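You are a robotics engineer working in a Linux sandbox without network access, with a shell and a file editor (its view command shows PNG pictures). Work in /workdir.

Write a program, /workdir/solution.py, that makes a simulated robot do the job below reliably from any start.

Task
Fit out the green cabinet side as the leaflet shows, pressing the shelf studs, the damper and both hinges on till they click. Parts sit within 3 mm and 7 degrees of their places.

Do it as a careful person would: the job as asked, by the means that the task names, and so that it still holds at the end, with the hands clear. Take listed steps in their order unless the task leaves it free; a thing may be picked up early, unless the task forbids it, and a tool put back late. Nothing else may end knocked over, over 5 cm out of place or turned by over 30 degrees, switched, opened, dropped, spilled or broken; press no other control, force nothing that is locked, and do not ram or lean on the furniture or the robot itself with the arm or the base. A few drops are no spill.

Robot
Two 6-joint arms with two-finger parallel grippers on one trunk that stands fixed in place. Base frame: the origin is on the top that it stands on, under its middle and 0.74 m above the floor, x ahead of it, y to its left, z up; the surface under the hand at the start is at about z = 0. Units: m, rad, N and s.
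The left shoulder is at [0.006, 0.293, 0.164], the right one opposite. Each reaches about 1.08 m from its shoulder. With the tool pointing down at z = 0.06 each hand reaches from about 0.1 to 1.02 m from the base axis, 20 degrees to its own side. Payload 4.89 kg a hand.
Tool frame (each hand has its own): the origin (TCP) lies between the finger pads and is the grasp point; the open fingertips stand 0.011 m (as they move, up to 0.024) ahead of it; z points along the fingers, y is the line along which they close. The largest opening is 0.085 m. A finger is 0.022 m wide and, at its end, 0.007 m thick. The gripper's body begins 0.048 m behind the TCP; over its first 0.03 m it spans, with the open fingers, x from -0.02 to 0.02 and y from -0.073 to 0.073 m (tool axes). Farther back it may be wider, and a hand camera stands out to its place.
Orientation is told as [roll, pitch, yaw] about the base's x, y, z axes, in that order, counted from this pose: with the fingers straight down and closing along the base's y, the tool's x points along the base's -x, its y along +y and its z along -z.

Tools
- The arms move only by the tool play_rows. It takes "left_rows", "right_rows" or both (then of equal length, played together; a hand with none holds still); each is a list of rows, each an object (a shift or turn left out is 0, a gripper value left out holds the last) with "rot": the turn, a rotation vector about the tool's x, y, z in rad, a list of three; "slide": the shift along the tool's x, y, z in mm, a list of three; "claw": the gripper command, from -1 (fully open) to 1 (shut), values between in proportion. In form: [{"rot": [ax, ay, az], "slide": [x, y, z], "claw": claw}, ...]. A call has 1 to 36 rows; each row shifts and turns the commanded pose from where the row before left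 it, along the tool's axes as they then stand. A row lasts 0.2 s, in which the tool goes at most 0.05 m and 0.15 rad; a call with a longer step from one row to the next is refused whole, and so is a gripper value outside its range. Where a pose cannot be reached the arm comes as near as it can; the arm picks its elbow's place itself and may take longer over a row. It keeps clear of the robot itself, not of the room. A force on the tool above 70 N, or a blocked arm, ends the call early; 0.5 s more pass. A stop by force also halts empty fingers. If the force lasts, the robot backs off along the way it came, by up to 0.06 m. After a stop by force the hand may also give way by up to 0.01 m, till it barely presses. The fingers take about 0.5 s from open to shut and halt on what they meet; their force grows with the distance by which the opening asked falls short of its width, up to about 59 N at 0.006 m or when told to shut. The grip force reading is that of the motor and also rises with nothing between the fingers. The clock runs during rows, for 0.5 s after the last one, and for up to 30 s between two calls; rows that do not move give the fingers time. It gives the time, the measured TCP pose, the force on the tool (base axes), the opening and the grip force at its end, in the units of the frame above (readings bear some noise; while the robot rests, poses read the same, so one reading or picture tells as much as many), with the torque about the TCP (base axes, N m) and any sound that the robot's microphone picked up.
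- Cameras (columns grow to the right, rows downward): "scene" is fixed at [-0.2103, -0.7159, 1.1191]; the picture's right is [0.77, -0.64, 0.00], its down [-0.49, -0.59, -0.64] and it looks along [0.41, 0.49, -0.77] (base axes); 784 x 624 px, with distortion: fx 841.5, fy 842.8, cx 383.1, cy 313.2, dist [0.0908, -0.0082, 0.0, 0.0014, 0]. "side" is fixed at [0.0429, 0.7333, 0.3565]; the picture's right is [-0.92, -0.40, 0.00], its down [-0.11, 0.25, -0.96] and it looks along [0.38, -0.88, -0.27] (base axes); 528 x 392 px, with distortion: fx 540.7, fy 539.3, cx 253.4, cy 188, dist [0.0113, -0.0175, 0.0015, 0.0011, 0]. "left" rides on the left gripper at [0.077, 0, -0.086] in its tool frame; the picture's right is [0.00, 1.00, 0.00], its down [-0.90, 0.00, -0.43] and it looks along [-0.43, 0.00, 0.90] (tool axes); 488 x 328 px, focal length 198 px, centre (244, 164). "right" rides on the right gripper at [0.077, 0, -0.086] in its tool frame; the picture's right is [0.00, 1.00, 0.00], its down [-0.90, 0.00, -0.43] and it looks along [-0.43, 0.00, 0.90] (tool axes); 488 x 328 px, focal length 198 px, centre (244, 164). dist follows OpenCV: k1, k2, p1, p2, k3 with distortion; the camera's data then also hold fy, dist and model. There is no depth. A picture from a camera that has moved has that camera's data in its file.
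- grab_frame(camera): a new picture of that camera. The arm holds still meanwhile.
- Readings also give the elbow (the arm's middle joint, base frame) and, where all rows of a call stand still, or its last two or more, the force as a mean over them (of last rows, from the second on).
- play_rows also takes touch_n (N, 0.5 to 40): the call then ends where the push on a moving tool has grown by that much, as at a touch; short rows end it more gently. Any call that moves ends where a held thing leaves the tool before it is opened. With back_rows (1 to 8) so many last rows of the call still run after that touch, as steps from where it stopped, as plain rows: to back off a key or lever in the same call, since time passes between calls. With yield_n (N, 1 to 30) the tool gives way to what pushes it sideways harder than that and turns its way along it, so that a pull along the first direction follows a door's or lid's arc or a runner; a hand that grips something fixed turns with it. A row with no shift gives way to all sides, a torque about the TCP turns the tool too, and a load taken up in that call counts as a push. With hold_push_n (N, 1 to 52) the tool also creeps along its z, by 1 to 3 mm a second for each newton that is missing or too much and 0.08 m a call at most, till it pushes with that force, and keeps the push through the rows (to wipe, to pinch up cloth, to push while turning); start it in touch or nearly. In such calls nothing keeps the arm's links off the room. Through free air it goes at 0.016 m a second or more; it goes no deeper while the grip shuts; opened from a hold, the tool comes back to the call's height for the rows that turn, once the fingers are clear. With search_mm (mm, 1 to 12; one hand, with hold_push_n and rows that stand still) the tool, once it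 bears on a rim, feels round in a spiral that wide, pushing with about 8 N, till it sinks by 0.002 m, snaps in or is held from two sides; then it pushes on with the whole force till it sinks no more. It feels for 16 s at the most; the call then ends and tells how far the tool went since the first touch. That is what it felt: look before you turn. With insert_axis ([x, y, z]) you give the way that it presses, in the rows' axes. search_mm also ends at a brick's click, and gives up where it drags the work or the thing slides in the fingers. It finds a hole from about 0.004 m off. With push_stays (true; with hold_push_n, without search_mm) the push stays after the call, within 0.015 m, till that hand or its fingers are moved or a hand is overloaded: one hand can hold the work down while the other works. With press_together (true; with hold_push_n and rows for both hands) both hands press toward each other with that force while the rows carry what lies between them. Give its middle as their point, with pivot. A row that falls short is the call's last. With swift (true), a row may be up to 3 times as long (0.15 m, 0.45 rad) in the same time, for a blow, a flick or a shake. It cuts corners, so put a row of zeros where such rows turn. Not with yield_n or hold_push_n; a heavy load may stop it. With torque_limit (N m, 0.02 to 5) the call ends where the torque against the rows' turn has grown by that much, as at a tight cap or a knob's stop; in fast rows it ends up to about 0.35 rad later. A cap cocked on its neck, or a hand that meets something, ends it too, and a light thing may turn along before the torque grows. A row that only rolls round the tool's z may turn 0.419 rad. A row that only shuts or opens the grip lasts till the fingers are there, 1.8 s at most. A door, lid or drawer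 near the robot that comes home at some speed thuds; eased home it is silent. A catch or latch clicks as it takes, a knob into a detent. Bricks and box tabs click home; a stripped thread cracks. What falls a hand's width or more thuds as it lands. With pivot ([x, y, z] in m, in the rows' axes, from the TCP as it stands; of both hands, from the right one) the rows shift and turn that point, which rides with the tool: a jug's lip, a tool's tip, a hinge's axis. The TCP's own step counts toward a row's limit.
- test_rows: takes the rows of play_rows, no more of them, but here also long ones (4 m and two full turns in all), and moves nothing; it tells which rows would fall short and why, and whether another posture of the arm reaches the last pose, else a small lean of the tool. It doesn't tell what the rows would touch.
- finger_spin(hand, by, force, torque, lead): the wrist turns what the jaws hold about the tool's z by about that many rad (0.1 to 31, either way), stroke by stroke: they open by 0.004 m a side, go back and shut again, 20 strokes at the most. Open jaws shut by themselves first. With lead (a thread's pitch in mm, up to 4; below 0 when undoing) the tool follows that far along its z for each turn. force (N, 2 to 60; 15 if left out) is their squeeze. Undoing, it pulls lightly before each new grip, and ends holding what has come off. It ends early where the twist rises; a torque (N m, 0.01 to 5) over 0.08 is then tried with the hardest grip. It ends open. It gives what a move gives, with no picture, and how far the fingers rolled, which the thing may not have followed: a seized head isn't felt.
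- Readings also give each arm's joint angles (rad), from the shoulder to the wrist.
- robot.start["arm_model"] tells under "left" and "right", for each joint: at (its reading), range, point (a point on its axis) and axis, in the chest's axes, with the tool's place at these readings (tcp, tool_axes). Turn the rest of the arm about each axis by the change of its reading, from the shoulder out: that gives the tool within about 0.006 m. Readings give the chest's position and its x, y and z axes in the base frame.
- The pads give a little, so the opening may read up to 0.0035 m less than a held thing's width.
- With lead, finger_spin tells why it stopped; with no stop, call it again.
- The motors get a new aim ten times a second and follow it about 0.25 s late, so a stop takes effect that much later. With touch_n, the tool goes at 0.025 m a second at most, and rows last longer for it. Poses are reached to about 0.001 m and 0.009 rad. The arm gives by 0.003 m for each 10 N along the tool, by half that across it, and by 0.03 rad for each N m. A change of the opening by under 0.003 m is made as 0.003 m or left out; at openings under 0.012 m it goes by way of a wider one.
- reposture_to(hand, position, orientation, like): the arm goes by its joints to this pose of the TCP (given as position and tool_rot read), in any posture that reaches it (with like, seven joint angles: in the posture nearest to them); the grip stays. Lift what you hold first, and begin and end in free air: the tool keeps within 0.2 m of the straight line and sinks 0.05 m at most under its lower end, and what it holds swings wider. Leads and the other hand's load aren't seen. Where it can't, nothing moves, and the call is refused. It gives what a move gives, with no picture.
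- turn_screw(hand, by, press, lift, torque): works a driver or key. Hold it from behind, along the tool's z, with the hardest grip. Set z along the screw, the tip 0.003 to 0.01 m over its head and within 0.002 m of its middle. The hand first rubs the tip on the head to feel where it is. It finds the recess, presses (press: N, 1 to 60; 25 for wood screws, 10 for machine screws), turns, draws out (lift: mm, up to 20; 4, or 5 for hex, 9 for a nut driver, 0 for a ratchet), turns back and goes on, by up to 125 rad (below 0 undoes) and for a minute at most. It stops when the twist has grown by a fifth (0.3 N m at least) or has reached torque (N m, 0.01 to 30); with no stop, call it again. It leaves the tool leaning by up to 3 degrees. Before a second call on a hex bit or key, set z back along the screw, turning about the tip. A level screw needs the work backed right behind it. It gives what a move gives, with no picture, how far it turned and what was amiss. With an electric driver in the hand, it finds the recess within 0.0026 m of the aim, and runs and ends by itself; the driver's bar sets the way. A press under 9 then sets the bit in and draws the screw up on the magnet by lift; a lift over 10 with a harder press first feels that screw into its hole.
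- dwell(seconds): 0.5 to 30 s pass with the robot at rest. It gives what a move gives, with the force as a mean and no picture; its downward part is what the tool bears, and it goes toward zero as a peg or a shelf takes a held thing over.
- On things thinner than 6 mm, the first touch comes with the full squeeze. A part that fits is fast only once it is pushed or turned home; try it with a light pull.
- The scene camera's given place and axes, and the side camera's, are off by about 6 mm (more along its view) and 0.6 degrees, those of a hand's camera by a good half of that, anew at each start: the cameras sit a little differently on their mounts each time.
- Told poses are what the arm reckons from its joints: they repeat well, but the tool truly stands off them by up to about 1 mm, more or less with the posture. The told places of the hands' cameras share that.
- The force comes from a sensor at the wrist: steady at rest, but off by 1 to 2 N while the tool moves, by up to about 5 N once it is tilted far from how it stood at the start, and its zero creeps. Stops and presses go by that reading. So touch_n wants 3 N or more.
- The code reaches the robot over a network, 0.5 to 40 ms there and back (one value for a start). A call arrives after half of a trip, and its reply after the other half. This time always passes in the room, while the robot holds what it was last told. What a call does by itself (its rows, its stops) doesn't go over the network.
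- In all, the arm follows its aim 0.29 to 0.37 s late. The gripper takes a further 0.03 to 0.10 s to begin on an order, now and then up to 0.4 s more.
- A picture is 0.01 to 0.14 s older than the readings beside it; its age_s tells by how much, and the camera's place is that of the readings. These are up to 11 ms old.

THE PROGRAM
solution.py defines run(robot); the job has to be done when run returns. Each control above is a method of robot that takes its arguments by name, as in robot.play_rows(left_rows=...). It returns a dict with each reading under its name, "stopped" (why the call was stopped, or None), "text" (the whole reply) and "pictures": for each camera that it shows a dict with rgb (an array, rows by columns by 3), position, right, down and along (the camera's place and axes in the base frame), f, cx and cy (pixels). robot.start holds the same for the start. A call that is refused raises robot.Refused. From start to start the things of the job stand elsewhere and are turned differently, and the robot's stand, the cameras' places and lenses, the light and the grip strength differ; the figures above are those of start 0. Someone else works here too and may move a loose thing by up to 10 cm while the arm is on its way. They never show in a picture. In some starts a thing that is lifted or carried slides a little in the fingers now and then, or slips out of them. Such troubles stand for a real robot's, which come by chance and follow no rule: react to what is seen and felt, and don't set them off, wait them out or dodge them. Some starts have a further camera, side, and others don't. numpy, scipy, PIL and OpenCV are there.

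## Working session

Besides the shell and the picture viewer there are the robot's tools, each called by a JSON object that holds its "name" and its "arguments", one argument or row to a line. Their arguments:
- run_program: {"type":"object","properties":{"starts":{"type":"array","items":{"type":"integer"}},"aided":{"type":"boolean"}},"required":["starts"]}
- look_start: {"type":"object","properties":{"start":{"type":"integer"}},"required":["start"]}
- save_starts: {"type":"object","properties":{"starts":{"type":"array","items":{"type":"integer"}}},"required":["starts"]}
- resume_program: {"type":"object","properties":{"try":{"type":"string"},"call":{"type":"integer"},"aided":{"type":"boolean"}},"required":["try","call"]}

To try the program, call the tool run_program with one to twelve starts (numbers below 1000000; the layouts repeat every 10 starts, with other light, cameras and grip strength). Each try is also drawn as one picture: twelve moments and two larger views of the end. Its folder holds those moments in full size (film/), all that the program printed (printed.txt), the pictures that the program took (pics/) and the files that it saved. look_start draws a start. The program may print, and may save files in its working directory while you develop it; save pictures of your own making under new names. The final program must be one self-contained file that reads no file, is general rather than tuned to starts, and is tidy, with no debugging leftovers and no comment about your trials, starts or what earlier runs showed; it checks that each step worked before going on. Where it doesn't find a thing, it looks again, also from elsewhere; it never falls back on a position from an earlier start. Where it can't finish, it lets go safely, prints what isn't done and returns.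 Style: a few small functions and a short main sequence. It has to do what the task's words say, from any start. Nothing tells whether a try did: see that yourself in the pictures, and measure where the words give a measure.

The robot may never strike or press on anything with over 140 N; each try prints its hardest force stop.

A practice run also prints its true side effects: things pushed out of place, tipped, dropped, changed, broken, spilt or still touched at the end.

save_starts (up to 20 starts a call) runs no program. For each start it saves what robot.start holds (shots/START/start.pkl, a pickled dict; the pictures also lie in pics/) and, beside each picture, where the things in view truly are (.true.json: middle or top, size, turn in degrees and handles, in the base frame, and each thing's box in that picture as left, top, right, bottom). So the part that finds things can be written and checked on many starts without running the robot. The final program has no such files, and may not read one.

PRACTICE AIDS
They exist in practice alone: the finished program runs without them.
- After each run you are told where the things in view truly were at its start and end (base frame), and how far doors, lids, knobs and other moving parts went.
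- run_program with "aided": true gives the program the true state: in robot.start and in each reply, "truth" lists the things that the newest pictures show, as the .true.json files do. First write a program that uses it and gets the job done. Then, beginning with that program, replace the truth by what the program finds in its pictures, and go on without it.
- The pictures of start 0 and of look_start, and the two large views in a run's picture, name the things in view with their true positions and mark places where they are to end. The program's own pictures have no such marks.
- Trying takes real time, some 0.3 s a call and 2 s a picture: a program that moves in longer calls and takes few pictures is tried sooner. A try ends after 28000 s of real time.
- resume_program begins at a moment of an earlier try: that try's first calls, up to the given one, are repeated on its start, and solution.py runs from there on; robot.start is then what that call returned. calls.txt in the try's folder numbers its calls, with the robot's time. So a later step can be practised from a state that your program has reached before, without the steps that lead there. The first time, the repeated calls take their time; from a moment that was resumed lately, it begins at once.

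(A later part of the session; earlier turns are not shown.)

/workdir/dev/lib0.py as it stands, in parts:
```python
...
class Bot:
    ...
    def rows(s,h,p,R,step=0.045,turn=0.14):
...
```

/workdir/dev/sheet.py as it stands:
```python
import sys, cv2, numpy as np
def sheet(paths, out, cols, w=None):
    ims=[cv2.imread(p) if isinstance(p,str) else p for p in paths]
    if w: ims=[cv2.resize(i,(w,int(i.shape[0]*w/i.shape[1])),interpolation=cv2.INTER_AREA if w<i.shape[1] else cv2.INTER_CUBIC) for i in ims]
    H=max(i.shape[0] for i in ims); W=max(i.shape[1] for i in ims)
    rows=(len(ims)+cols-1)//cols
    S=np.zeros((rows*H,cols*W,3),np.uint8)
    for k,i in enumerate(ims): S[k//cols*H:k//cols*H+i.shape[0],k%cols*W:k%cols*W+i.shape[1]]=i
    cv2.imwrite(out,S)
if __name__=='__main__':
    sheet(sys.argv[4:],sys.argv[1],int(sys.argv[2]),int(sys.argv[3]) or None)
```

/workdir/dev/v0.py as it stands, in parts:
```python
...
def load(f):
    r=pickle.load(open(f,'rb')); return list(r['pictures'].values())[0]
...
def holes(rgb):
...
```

```bash
cd /workdir; d=$(ls -d runs/* | tail -1); grep -v "^down\|^shut\|^lift\|^up\|^move" $d/printed.txt | sed 's/the force on the tool changed by as much as was asked.*/TOUCH/; s/M \[[^]]*\]//' | cut -c1-330
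```

```text
===== dowel
settled 2 [-0.1  0.1  0. ]
settled 3 [-0.3  0.3 -0.6]
goal [ 0.4066 -0.2281  0.051 ]
settled 2 [ 0.1 -0.1  0.7]
touch 18.6 [0.4067, -0.2279, 0.0603] [0.002, -0.003, -0.004] F [0.4, 0.0, 1.6]  w 0.0081 58.5 ["stopped in row 6 (right hand): TOUCH
push10 20.0 [0.4068, -0.2279, 0.0603] [0.0, -0.003, -0.004] F [-1.5, -0.8, 10.0]  w 0.0081 58.9 []
push20 21.4 [0.407, -0.228, 0.0562] [0.0, -0.002, -0.004] F [-3.7, -0.2, 16.0]  w 0.0081 58.5 []
push30 22.8 [0.4076, -0.2279, 0.0521] [0.0, -0.007, -0.003] F [-3.0, -0.9, 24.2]  w 0.0081 58.5 []
push40 24.2 [0.4085, -0.2279, 0.0431] [0.0, -0.009, -0.003] F [-2.1, -0.7, 26.4]  w 0.0081 58.9 []
push50 25.6 [0.4086, -0.2278, 0.0419] [0.0, -0.007, -0.003] F [-8.5, -1.5, 48.7]  w 0.0081 58.6 []
open 27.1 [0.4084, -0.2278, 0.042] [0.0, -0.005, -0.003] F [0.2, 0.6, 1.4]  w 0.0161 0.1 []
[([0.431, 0.203, 0.022], [0.004, 0.039], -62.0, 0), ([0.408, -0.228, 0.024], [0.007, 0.042], -91.0, 4)]
===== stud
settled 2 [0. 0. 0.]
settled 3 [ 0.3 -0.4 -0.4]
goal [ 0.2946 -0.0281  0.046 ]
settled 0 [ 0.2  0.2 -1.3]
touch 43.8 [0.295, -0.028, 0.047] [-0.005, -0.002, -0.002] F [-0.1, 0.2, 1.7]  w 0.0121 58.4 ["stopped in row 6 (right hand): TOUCH
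push10 45.2 [0.2953, -0.028, 0.0468] [-0.005, -0.002, -0.002] F [-1.9, -2.1, 12.2]  w 0.0121 58.8 []
push20 46.6 [0.2953, -0.0279, 0.0467] [-0.007, -0.003, -0.003] F [-2.1, -5.3, 20.5]  w 0.0121 58.2 []
push30 48.0 [0.2953, -0.028, 0.0453] [-0.005, -0.002, -0.002] F [-5.2, -4.7, 27.5]  w 0.0121 58.5 ['heard: snap']
push40 49.4 [0.2957, -0.0281, 0.0421] [-0.005, -0.003, -0.002] F [-6.0, -10.4, 40.2]  w 0.0121 58.9 []
push50 50.8 [0.2957, -0.0281, 0.0421] [-0.003, -0.002, -0.002] F [-7.4, -12.8, 51.5]  w 0.0121 58.8 []
open 52.7 [0.2958, -0.0281, 0.042] [-0.002, -0.002, -0.002] F [-0.5, 0.9, 2.0]  w 0.0211 0.0 []
[([0.411, 0.24, 0.019], [0.007, 0.03], -62.0, 0), ([0.295, -0.028, 0.021], [0.009, 0.032], -90.0, 0)]
===== damper
settled 1 [ 0.1 -0.1  0. ]
settled 0 [ 0.3  0.1 -0.1]
goal [ 0.2906 -0.1101  0.046 ]
settled 3 [-0.3  0.1  0.5]
touch 68.5 [0.2909, -0.11, 0.0541] [0.002, 0.0, -0.004] F [0.5, 0.4, 0.3]  w 0.0161 58.7 ["stopped in row 5 (right hand): TOUCH
push10 69.9 [0.2912, -0.1104, 0.0471] [0.0, -0.004, -0.003] F [2.3, -1.1, 4.0]  w 0.0161 59.1 []
push20 71.3 [0.2914, -0.1101, 0.0461] [0.0, 0.0, -0.003] F [1.6, -1.6, 18.2]  w 0.0161 58.9 ['heard: snap']
push30 73.0 [0.2914, -0.1101, 0.046] [-0.002, -0.002, -0.002] F [-1.3, -4.0, 30.2]  w 0.0161 58.1 []
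push40 74.4 [0.2914, -0.1101, 0.046] [0.0, -0.002, -0.002] F [-2.9, -5.8, 38.5]  w 0.0161 59.0 []
push50 75.8 [0.2914, -0.1101, 0.0459] [-0.002, -0.003, 0.0] F [-5.1, -6.5, 48.9]  w 0.0161 58.8 []
open 77.2 [0.2913, -0.1102, 0.0458] [-0.002, -0.003, -0.002] F [-0.6, 0.9, 1.1]  w 0.0276 0.0 []
[([0.279, -0.11, 0.022], [0.008, 0.035], -90.0, 0)]
===== plate
settled 3 [ 0.4  0.6 -0.2]
settled 3 [ 0.2 -0.5  0.2]
goal [ 0.2866 -0.1851  0.048 ]
settled 3 [ 0.3 -0.6  0.2]
touch 98.2 [0.2872, -0.1854, 0.0483] [0.0, -0.001, 0.0] F [0.8, 0.2, 0.4]  w 0.0139 58.3 []
push10 99.6 [0.2875, -0.1852, 0.0482] [0.0, 0.0, 0.0] F [0.5, 0.1, 9.8]  w 0.0139 58.7 []
push20 101.0 [0.2875, -0.1852, 0.0481] [0.0, -0.003, 0.0] F [-2.6, 1.0, 20.6]  w 0.0139 59.1 []
push30 102.5 [0.2875, -0.1852, 0.0481] [0.002, -0.003, 0.0] F [-4.7, -0.2, 27.6]  w 0.0139 58.5 []
push40 103.9 [0.2882, -0.1852, 0.045] [0.0, -0.003, 0.002] F [-7.3, -1.6, 37.1]  w 0.0139 58.9 []
push50 105.3 [0.2882, -0.1851, 0.0449] [-0.002, -0.005, 0.0] F [-8.0, -5.1, 48.8]  w 0.0139 58.5 []
open 107.5 [0.2881, -0.1852, 0.0448] [-0.002, -0.005, 0.0] F [1.1, 0.3, 0.7]  w 0.0257 0.0 []
[([0.357, 0.182, 0.018], [0.006, 0.03], -62.0, 0), ([0.288, -0.185, 0.02], [0.008, 0.032], -90.0, 0)]
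===== hinge
settled 3 [-0.4  0.2  0.9]
settled 0 [-0.2 -0.   0.5]
goal [ 0.2866 -0.1851  0.05  ]
settled 3 [ 0.4  0.5 -0.7]
touch 125.9 [0.2873, -0.1853, 0.0518] [-0.002, 0.0, 0.002] F [0.1, 0.7, 2.7]  w 0.0201 58.8 ["stopped in row 7 (right hand): TOUCH
push10 127.3 [0.2876, -0.1852, 0.0517] [-0.002, 0.0, 0.002] F [-2.5, -0.4, 11.6]  w 0.0201 59.2 []
push20 128.7 [0.2877, -0.1848, 0.0514] [-0.003, 0.0, 0.004] F [-3.1, -1.0, 21.7]  w 0.0201 58.9 []
push30 130.2 [0.2873, -0.1851, 0.0506] [-0.003, 0.0, 0.002] F [-5.6, -2.3, 28.8]  w 0.0201 58.4 ['heard: snap']
push40 131.6 [0.2873, -0.1851, 0.0505] [-0.002, 0.0, 0.002] F [-8.9, -3.7, 40.8]  w 0.0201 58.5 []
push50 133.0 [0.2879, -0.185, 0.0478] [-0.001, -0.007, 0.002] F [-5.7, -3.8, 46.4]  w 0.0201 58.9 []
open 134.5 [0.2877, -0.1851, 0.0477] [-0.001, -0.007, 0.002] F [0.2, 0.7, 0.8]  w 0.0301 0.0 []
[([0.345, 0.266, 0.03], [0.016, 0.043], -62.0, 0), ([0.265, -0.185, 0.026], [0.012, 0.039], -90.0, 0)]
```

```bash
cd /workdir/dev; cat > m4.py <<'E'
from v0 import *
def ray(p,uv,z):
    K=np.array([[p['f'],0,p['cx']],[0,p['fy'],p['cy']],[0,0,1]])
    q=cv2.undistortPoints(np.array([[uv]],float),K,np.array(p['dist']))[0,0]
    d=q[0]*p['right']+q[1]*p['down']+p['along']; return p['position']+d*(z-p['position'][2])/d[2]
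k=784/640
p=pickle.load(open('../shots/6/start.pkl','rb'))['pictures']['scene']
print('door foot',ray(p,((700-640)*k,(735-509)*k),-0.74),ray(p,((768-640)*k,(742-509)*k),-0.74))
print('table far edge',ray(p,((1000-640)*k,(657-509)*k),0),ray(p,((1128-640)*k,(661-509)*k),0),ray(p,((1190-640)*k,(1010-509)*k),0),ray(p,((745-640)*k,(1015-509)*k),0))
for s in range(20):
    P=pickle.load(open(f'../shots/{s}/start.pkl','rb'))['pictures']; print(s,P['side']['position'],end='; ')
N=['dowel','stud','damper','plate','hinge']
def im(n,crop,g=1):
    a=cv2.rotate(load(f'../runs/007_start0/{n}.pkl')['rgb'][...,::-1].copy(),cv2.ROTATE_180)[crop[1]:crop[3],crop[0]:crop[2]]
    return (255*(a/255.)**g).astype(np.uint8)
sheet([im(n+'_'+t,(154,70,334,270),0.8) for t in ('hover','near','done') for n in N],'../view/a.png',5,360)
E
python3 m4.py
```

```text
door foot [-1.0227  0.9316 -0.74  ] [-0.6949  0.9168 -0.74  ]
table far edge [0.3696 0.6156 0.    ] [0.8097 0.6342 0.    ] [ 0.8295 -0.6538  0.    ] [-0.0766 -0.7642  0.    ]
0 [0.0429 0.7333 0.3565]; 1 [0.0035 0.8044 0.5155]; 2 [-0.0754  0.0081  1.122 ]; 3 [-0.8814 -1.3123  0.6909]; 4 [ 0.0919 -1.678   0.5348]; 5 [-1.1963 -1.8565  0.9442]; 6 [-0.4325 -1.2868  0.4645]; 7 [-0.0236  0.7649  0.5508]; 8 [ 0.2252 -1.0057  0.426 ]; 9 [0.0773 0.8165 0.4102]; 10 [-0.0564 -1.2036  0.6958]; 11 [ 0.0811 -0.9118  0.5558]; 12 [-0.0473 -0.0039  1.1334]; 13 [-0.0516  0.7403  0.5613]; 14 [0.0173 0.8053 0.4351]; 15 [0.0433 0.7326 0.4076]; 16 [-0.5351 -1.0854  0.3633]; 17 [-0.3705 -1.0708  0.6545]; 18 [ 0.2245 -1.086   0.4104]; 19 [-0.0044  0.773   0.4992]; 
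```

View /workdir/view/a.png

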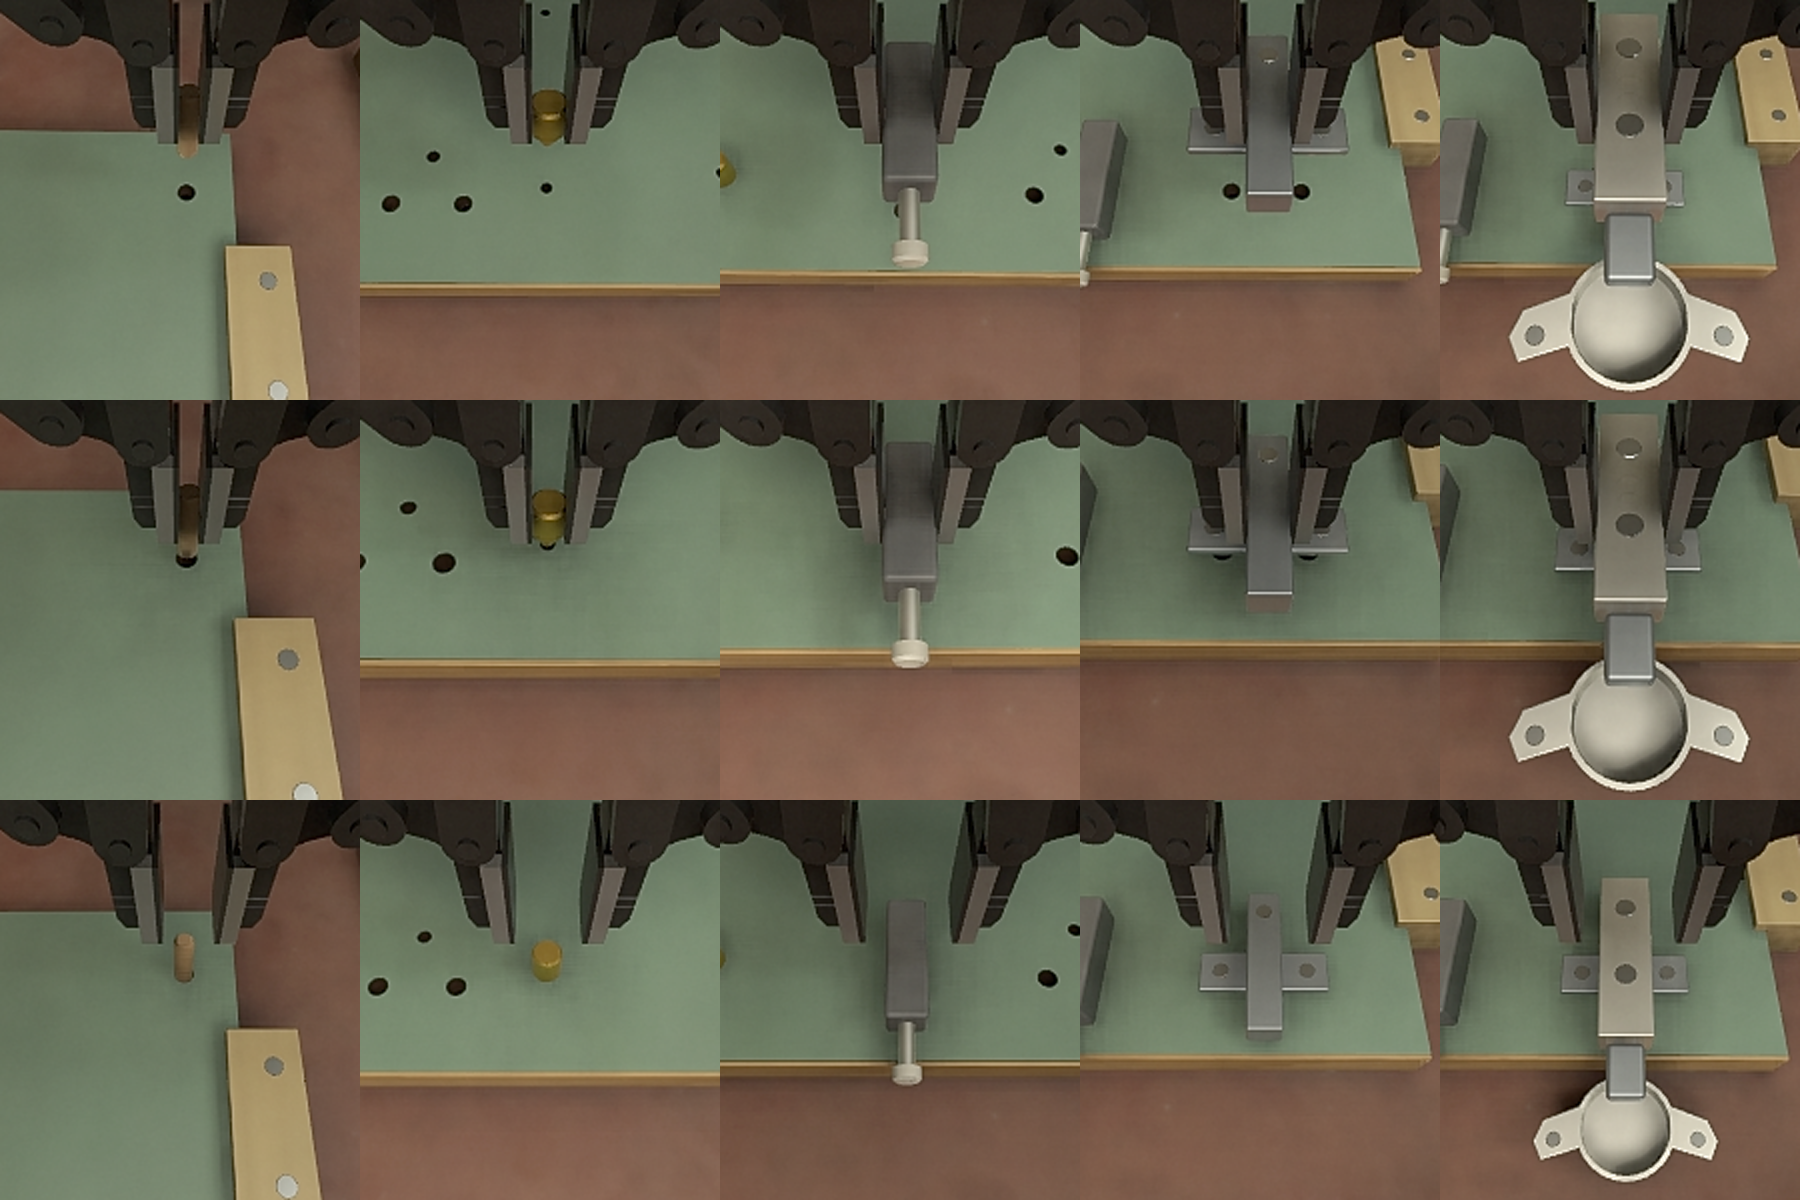

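```bash
cd /workdir/dev; cat > p1_geom.py <<'E'
"""Fit out the green cabinet side: dowels, shelf studs, damper, hinge plates, hinges.

The hand cameras are calibrated on the panel's holes. Boards and parts are found by fitting
their edges to the pictures. Lengths are in mm and angles in rad; poses are 4 x 4 matrices.
"""
from dataclasses import dataclass

import cv2
import numpy as np
from scipy.optimize import least_squares
from scipy.spatial.transform import Rotation


# ---------------------------------------------------------------- geometry

def pose(x=0.0, y=0.0, z=0.0, yaw=0.0, pitch=0.0, roll=0.0):
    T = np.eye(4)
    T[:3, :3] = Rotation.from_euler('xyz', [roll, pitch, yaw]).as_matrix()
    T[:3, 3] = x, y, z
    return T


def twist(v):
    """The pose made of a shift v[:3] and a rotation vector v[3:]."""
    T = np.eye(4)
    T[:3, :3] = Rotation.from_rotvec(v[3:6]).as_matrix()
    T[:3, 3] = v[:3]
    return T


def apply(T, points):
    return np.asarray(points, float) @ T[:3, :3].T + T[:3, 3]


def turn_of(T):
    return Rotation.from_matrix(T[:3, :3]).as_rotvec()


def yaw_of(T):
    """The heading of a pose, told by its y axis."""
    return np.arctan2(-T[0, 1], T[1, 1])


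def wrap(angle):
    return (angle + np.pi) % (2 * np.pi) - np.pi


def raised(T, dz):
    return pose(z=dz) @ T


inv, norm = np.linalg.inv, np.linalg.norm
DOWN = pose(pitch=np.pi)


class Shape:
    """Convex solids, each a set of planes, and samples along their edges.

    A sample holds a point, the edge's direction and the normals of the two faces that meet there.
    """

    def __init__(self, solids=(), edges=np.zeros((0, 4, 3))):
        self.solids, self.edges = list(solids), edges

    def __add__(self, other):
        return Shape(self.solids + other.solids, np.concatenate([self.edges, other.edges]))

    def at(self, T):
        edges = self.edges @ T[:3, :3].T
        edges[:, 0] += T[:3, 3]
        return Shape([planes @ inv(T) for planes in self.solids], edges)

    @property
    def points(self):
        return self.edges[:, 0]

    def distance(self, points):
        """About how far each point lies outside."""
        return np.min([(points @ s[:, :3].T + s[:, 3]).max(1) for s in self.solids], 0)

    def hides(self, points, eye):
        hidden = np.zeros(len(points), bool)
        for planes in self.solids:
            height = points @ planes[:, :3].T + planes[:, 3] + 0.05
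            rate = (eye - points) @ planes[:, :3].T + 1e-9
            cut = -height / rate
            hidden |= np.where(rate < 0, cut, 0).max(1) < np.where(rate > 0, cut, 1).min(1)
        return hidden


def prism(outline, low, high, spacing=2.0):
    """An upright solid over a convex, counter-clockwise outline."""
    up = np.array([0.0, 0.0, 1.0])
    corners = np.c_[outline, np.zeros(len(outline))]
    sides = np.roll(corners, -1, 0) - corners
    normals = np.cross(sides, up) / norm(sides, axis=1)[:, None]
    edges = []
    for corner, side, normal, before in zip(corners, sides, normals, np.roll(normals, 1, 0)):
        for z, run, other in ((low, side, -up), (high, side, up), (low, (high - low) * up, before)):
            count = max(1, round(norm(run) / spacing))
            edges += [(corner + z * up + run * (i + 0.5) / count, run / norm(run), normal, other)
                      for i in range(count)]
    walls = np.c_[normals, -(normals * corners).sum(1)]
    return Shape([np.vstack([walls, [0, 0, 1, -high], [0, 0, -1, low]])], np.array(edges))


def box(x0, x1, y0, y1, low, high, spacing=2.0):
    return prism([(x0, y0), (x1, y0), (x1, y1), (x0, y1)], low, high, spacing)


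def rod(x, y, radius, low, high):
    angles = np.linspace(0, 2 * np.pi, 32 if radius > 10 else 16, endpoint=False)
    return prism(np.c_[x + radius * np.cos(angles), y + radius * np.sin(angles)], low, high)


def screw_head(x, y, radius, z):
    edges = rod(x, y, radius, z - 1, z).edges
    return Shape([], edges[edges[:, 3, 2] > 0.5])


E
cat > p3_see.py <<'E'
# ---------------------------------------------------------------- pictures

class View:
    """A hand camera's picture with the camera's pose and the fingers that stand in its way."""

    def __init__(self, picture, correction, fingers):
        axes = np.array([picture['right'], picture['down'], picture['along']]).T
        self.told = twist(np.r_[1000 * np.array(picture['position']),
                                Rotation.from_matrix(axes).as_rotvec()])
        self.pose = self.told @ correction
        self.focal, self.centre = picture['f'], np.array([picture['cx'], picture['cy']]) - 0.5
        self.rgb, self.fingers = np.ascontiguousarray(picture['rgb'], np.uint8), fingers
        red, green, blue = cv2.split(np.log(self.rgb + np.float32(0.25 * self.rgb.mean() + 2)))
        self.tones = cv2.merge([cv2.GaussianBlur(tone, (0, 0), blur) for tone, blur in (
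            ((red + green + blue) / 3, 0.6), (2 * (red - green), 0.9), (green - blue, 0.9))])
        dx, dy = (cv2.Scharr(self.tones, cv2.CV_32F, *d, scale=1 / 32) for d in ((1, 0), (0, 1)))
        self.slopes = dx, dy
        xx, yy, xy = (dx * dx).sum(2), (dy * dy).sum(2), (dx * dy).sum(2)
        self.grain = max(2 * float(np.sqrt(np.median(xx + yy))), 0.02)
        self.edginess = np.dstack([xx - yy, 2 * xy]) / (xx + yy + self.grain ** 2)[..., None]

    def project(self, points):
        local = apply(inv(self.pose), points)
        return local[..., :2] / np.maximum(local[..., 2:], 1) * self.focal + self.centre

    def ground(self, pixels, z):
        """Where the rays of these pixels meet the level z."""
        rays = np.c_[(pixels - self.centre) / self.focal, np.ones(len(pixels))] @ self.pose[:3, :3].T
        return self.pose[:3, 3] + rays * (z - self.pose[2, 3]) / np.minimum(rays[:, 2:], -1e-3)

    def shows(self, points, cover=Shape()):
        pixels = self.project(points)
        inside = ((pixels > 3) & (pixels < np.array(self.rgb.shape[1::-1]) - 4)).all(1)
        return inside & ~(self.fingers + cover).hides(points, self.pose[:3, 3])

    def outline(self, shape, cover):
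        """The shape's visible edge samples, and the unit normal of each in the picture."""
        points, runs, first, second = shape.edges.transpose(1, 0, 2)
        front = [((self.pose[:3, 3] - points) * normal).sum(1) > 0 for normal in (first, second)]
        sharp = (first * second).sum(1) < 0.8
        keep = np.flatnonzero((front[0] ^ front[1]) | (front[0] & sharp))
        keep = keep[self.shows(points[keep], shape + cover)]
        along = self.project(points[keep] + 0.1 * runs[keep]) - self.project(points[keep])
        return points[keep], along[:, ::-1] * [1, -1] / (norm(along, axis=1)[:, None] + 1e-9)

    def nearest_edges(self, points, normals, reach):
        """For each sample, the pixel of the likeliest edge across it, and that edge's weight."""
        steps = np.arange(-2.5 * reach - 1, 2.5 * reach + 1.1, 0.5)
        pixels = self.project(points)
        dx, dy = (sample(slope, pixels[:, None] + steps[:, None] * normals[:, None], cv2.INTER_CUBIC)
                  for slope in self.slopes)
        slope = norm(dx * normals[:, :1, None] + dy * normals[:, 1:, None], axis=2)
        left, mid, right = slope[:, :-2], slope[:, 1:-1], slope[:, 2:]
        offset = steps[1:-1] + 0.25 * (right - left) / np.maximum(2 * mid - left - right, 1e-6)
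        weight = (mid >= left) * (mid > right) * mid ** 2 / (mid ** 2 + self.grain ** 2)
        best = np.arange(len(points)), np.argmax(
            weight * np.sqrt(mid) * np.exp(-0.5 * (offset / reach) ** 2), 1)
        return pixels + np.clip(offset[best], steps[0], steps[-1])[:, None] * normals, weight[best]


def sample(image, pixels, how=cv2.INTER_LINEAR):
    return cv2.remap(image, pixels.astype(np.float32), None, how)


def agreement(edginess, pixels, normals):
    """How well each row of pixels lies on edges that have these normals, from -1 to 1."""
    doubled = np.c_[normals[:, 0] ** 2 - normals[:, 1] ** 2, 2 * normals[:, 0] * normals[:, 1]]
    return (sample(edginess, pixels) * doubled).sum(2).mean(1)


def fit(shape, guess, views, freedom, cover=Shape(), reaches=(3, 2, 1.2, 0.8, 0.8)):
    """Move a shape from the guess onto the pictures' edges; gives its pose and a score up to 1.

    freedom tells how far off the guess may be, along and about each of its own axes.
    """
    freedom, v, score = np.array(freedom, float), np.zeros(6), 0.0
    for reach in reaches:
        placed, matches = shape.at(guess @ twist(v * freedom)), []
        for view in views:
            points, normals = view.outline(placed, cover)
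            if len(points) >= 6:
                matches.append((view, apply(inv(guess @ twist(v * freedom)), points), normals,
                                *view.nearest_edges(points, normals, reach)))
        if not matches:
            return guess, 0.0

        def misses(v):
            T = guess @ twist(v * freedom)
            return np.concatenate([((view.project(apply(T, own)) - found) * normals).sum(1)
                                   for view, own, normals, found, _ in matches])

        strength, miss = np.concatenate([match[4] for match in matches]), misses(v)
        slope = np.array([(misses(v + 0.01 * step) - miss) / 0.01 for step in np.eye(6)]).T
        for _ in range(4):
            weighted = slope.T * strength / (1 + (miss / (0.6 * reach)) ** 2)
            step = np.linalg.solve(weighted @ slope + np.eye(6), -weighted @ miss - v)
            v, miss = v + step, miss + slope @ step
        score = float(np.mean(strength * np.exp(-0.5 * (miss / 0.7) ** 2)))
    return guess @ twist(v * freedom), score


E
cat > m5.py <<'E'
exec(open('p1_geom.py').read()); exec(open('p3_see.py').read())
import v0,glob
from sheet import sheet
d=np.load('d_right0.npy'); corr=twist(np.r_[d[:3]*1000,d[3:]])
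def fingers(w):
    tip=23.7-12.7*(w/85)**3
    f=box(-11,11,w/2,w/2+7.5,tip-38,tip,4)+box(-8,8,w/2+7,w/2+15,tip-40,tip-6,4)+box(-19,19,w/2+1,w/2+34,tip-90,tip-38,6)
    return f+f.at(pose(yaw=np.pi))
MOUNT=np.eye(4); MOUNT[:3,:3]=np.array([[0,1,0],[-0.903,0,-0.4296],[-0.4296,0,0.903]]).T; MOUNT[:3,3]=[76.8,0,-86.4]
def view(f,w):
    v=View(v0.load(f),corr,Shape()); v.fingers=fingers(w).at(v.told@inv(MOUNT)); return v
V=[view(f,85) for f in sorted(glob.glob('../runs/004_start0/brd*.pkl'))]
X=pose(pitch=np.pi/2)
def ears(a):
    e=prism([(a-6.5,15),(a+7,15),(a+2.5,28.5),(a-4.3,31.7),(a-10.3,29)],4.5,6); f=prism([(a-10.3,-29),(a-4.3,-31.7),(a+2.5,-28.5),(a+7,-15),(a-6.5,-15)],4.5,6); return e+f
M={'dowel':(lambda q:rod(0,0,q[0],-12,q[1]),[3.8,23],(416.5,-373,16)),
 'stud':(lambda q:rod(0,0,q[0],0,q[1]),[6,14],(421.3,-415,16)),
 'damper':(lambda q:box(-q[0],q[0],-q[1],q[1],0,q[2])+(rod(-q[3],0,q[4],q[6],-q[0])+rod(-q[3],0,q[5],q[7],q[6])).at(X),[25.5,8,17,9.5,3,4.7,-42,-47],(476.5,-386.3,16)),
 'plate':(lambda q:box(-q[0],q[1],-q[2],q[2],0,q[3])+box(-q[4],q[4],-q[5],q[5],0,q[6])+screw_head(q[7],0,q[8],q[3]+.2)+screw_head(0,q[9],q[8],q[6]+.2)+screw_head(0,-q[9],q[8],q[6]+.2),[31,31,7,14,9,27,3,21,3.5,18],(343.5,-397.8,16)),
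 'hinge':(lambda q:box(-q[0],q[0],-q[1],q[1],q[2],q[3])+box(q[4],-q[0],-q[5],q[5],q[6],q[7])+rod(q[8],0,q[9],-6,q[10])+ears(q[8])+screw_head(q[11],0,q[13],q[3]+.2)+screw_head(q[12],0,q[13],q[3]+.2),[35,10,5,21,-53,6.5,7,14,-63.5,17.5,6,-12,18,4],(404.3,-471.4,22)),
 'board':(lambda q:box(-q[0],q[0],-q[1],q[1],0,q[2],5),[106,82,16],(410,-424.4,0))}
ims=[]
def draw(v,shape,cover,s=4,size=None):
    pts,n=v.outline(shape,cover); px=v.project(pts); c=v.project(shape.points); lo=c.min(0); hi=c.max(0); mid=(lo+hi)/2; s=330/(max(hi-lo)+16)
    A=np.array([[-s,0,165+s*mid[0]],[0,-s,165+s*mid[1]]]); im=cv2.warpAffine((255*(v.rgb[...,::-1]/255.)**0.7).astype(np.uint8),A,(330,330),flags=cv2.INTER_CUBIC)
    for p in px@A[:,:2].T+A[:,2]: cv2.circle(im,(int(p[0]*8),int(p[1]*8)),8,(255,0,255),-1,cv2.LINE_AA,3)
    return im
Ts={}
for name,(mk,q,p) in M.items():
    q=np.array(q,float); T=pose(*p,yaw=np.radians(6.6)); cover=box(0,900,-900,900,-10,15.9 if name!='board' else -0.1,900)
    for it in range(4):
        T,sc=fit(mk(q),T,V,[3,3,0.01,0.05*(name=='dowel'),0.05*(name=='dowel'),0.05*(name not in('dowel','stud'))],cover)
        S=mk(q).at(T); rows=[];rhs=[]
        # shape derivative through nearest samples
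        from scipy.spatial import cKDTree
        for v in V:
            pts,n=v.outline(S,cover)
            if len(pts)<6: continue
            found,w=v.nearest_edges(pts,n,1.0); r=((v.project(pts)-found)*n).sum(1); w=w/(1+(r/0.7)**2); J=[]
            for i in range(len(q)):
                q2=q.copy(); q2[i]+=0.003; P2=mk(q2).at(T).points if v is V[0] or 1 else 0
                idx=cKDTree(P2).query(pts)[1]; J.append(((v.project(P2[idx])-v.project(pts))*n).sum(1)/0.003)
            rows.append(np.array(J).T*np.sqrt(w)[:,None]); rhs.append(-r*np.sqrt(w))
        q+=np.linalg.lstsq(np.vstack(rows+[np.eye(len(q))]),np.concatenate(rhs+[np.zeros(len(q))]),rcond=None)[0]
    Ts[name]=T
    print(name,q.round(2),T[:3,3].round(2),np.degrees(turn_of(T)).round(2),round(sc,2))
    one=[fit(mk(q),T@pose(1.5,-1.5),[v],[3,3,0.01,0,0,0.05*(name not in('dowel','stud'))],cover) for v in V]
    print('   ',[(tuple((t-T)[:2,3].round(1).tolist()),round(s,2)) for t,s in one])
    for k in (0,7,9): ims.append(draw(V[k],mk(q).at(T),cover))
for n,T in Ts.items(): print(n,(inv(Ts['board'])@T)[:3,3].round(2))
sheet([ims[3*j+i] for i in range(3) for j in range(6)],'../view/a.png',6,300)
E
time python3 m5.py
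```

```text
dowel [ 3.81 23.01] [ 416.42 -372.98   16.  ] [ 0.48 -1.18  6.6 ] 0.67
    [((1.3, 0.5), 0.76), ((1.3, 0.3), 0.65), ((1.7, -1.3), 0.0), ((-0.3, -0.5), 0.8), ((0.3, -0.4), 0.67), ((0.5, 1.3), 0.76), ((0.6, 0.1), 0.7), ((0.2, -0.2), 0.76), ((0.1, 0.1), 0.76), ((1.7, -1.3), 0.0), ((-0.1, 0.1), 0.66), ((-0.1, -0.3), 0.72)]
stud [ 5.83 13.38] [ 421.18 -414.82   16.  ] [0.  0.  6.6] 0.81
    [((-0.0, 0.0), 0.88), ((0.1, 0.0), 0.87), ((0.2, 0.4), 0.85), ((0.6, -0.6), 0.63), ((0.1, -0.1), 0.73), ((-0.1, -0.1), 0.84), ((0.1, 0.3), 0.86), ((0.2, -0.0), 0.85), ((0.1, -0.1), 0.84), ((-0.1, -0.0), 0.83), ((0.2, -0.0), 0.86), ((0.0, -0.2), 0.75)]
damper [ 25.66   7.59  16.58   9.58   2.95   4.64 -41.56 -46.62] [ 476.   -386.47   16.  ] [0.   0.   6.53] 0.74
    [((0.2, -0.2), 0.82), ((-0.0, -0.0), 0.87), ((0.7, 0.4), 0.75), ((-0.0, 0.1), 0.84), ((-0.3, -0.2), 0.71), ((0.1, -0.1), 0.79), ((0.2, 0.8), 0.79), ((0.3, 0.0), 0.8), ((0.4, 0.0), 0.7), ((0.2, 0.1), 0.63), ((0.5, -0.0), 0.79), ((-0.3, 0.0), 0.76)]
plate [29.87 31.17  6.48 13.97  8.68 26.4   3.3  21.82  3.52 18.  ] [ 342.92 -397.63   16.01] [0.   0.   6.54] 0.74
    [((-0.1, -0.1), 0.78), ((0.0, 0.1), 0.71), ((-0.1, 0.2), 0.77), ((0.1, -0.0), 0.79), ((-0.5, -0.1), 0.8), ((-0.1, -0.1), 0.75), ((0.0, 0.3), 0.75), ((-0.1, -0.1), 0.81), ((-0.1, -0.1), 0.86), ((0.1, 0.0), 0.78), ((-0.1, -0.0), 0.76), ((-0.3, -0.0), 0.79)]
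hinge [ 34.82   9.8    4.52  21.29 -53.39   6.18   6.59  13.98 -63.29  17.39   6.38 -11.08  18.95   4.11] [ 404.48 -471.04   22.02] [0.   0.   6.56] 0.76
    [((0.0, -0.1), 0.83), ((0.2, 0.2), 0.74), ((-0.0, 0.2), 0.79), ((-0.4, -0.1), 0.88), ((-0.5, -0.1), 0.62), ((-0.1, 0.0), 0.74), ((0.0, 0.0), 0.83), ((0.0, -0.1), 0.81), ((0.0, -0.0), 0.8), ((-0.1, -0.0), 0.84), ((-0.1, -0.2), 0.78), ((-0.3, -0.0), 0.78)]
board [105.63  81.75  16.28] [ 410.08 -424.09   -0.  ] [0.   0.   6.53] 0.82
    [((-0.1, -0.2), 0.92), ((-0.1, 0.1), 0.83), ((-0.2, 0.2), 0.87), ((-0.2, -0.1), 0.92), ((-0.3, -0.1), 0.9), ((0.0, -0.1), 0.87), ((-0.1, 0.1), 0.85), ((0.0, -0.1), 0.92), ((0.1, 0.1), 0.79), ((0.2, -0.1), 0.91), ((0.3, -0.1), 0.66), ((0.0, -0.1), 0.84)]
dowel [12.11 50.07 16.  ]
stud [12.08  7.96 16.  ]
damper [69.76 29.89 16.01]
plate [-63.72  33.92  16.01]
hinge [-10.9  -46.01  22.03]
board [0. 0. 0.]
real	0m14.725s
user	0m15.577s
sys	0m0.245s
```

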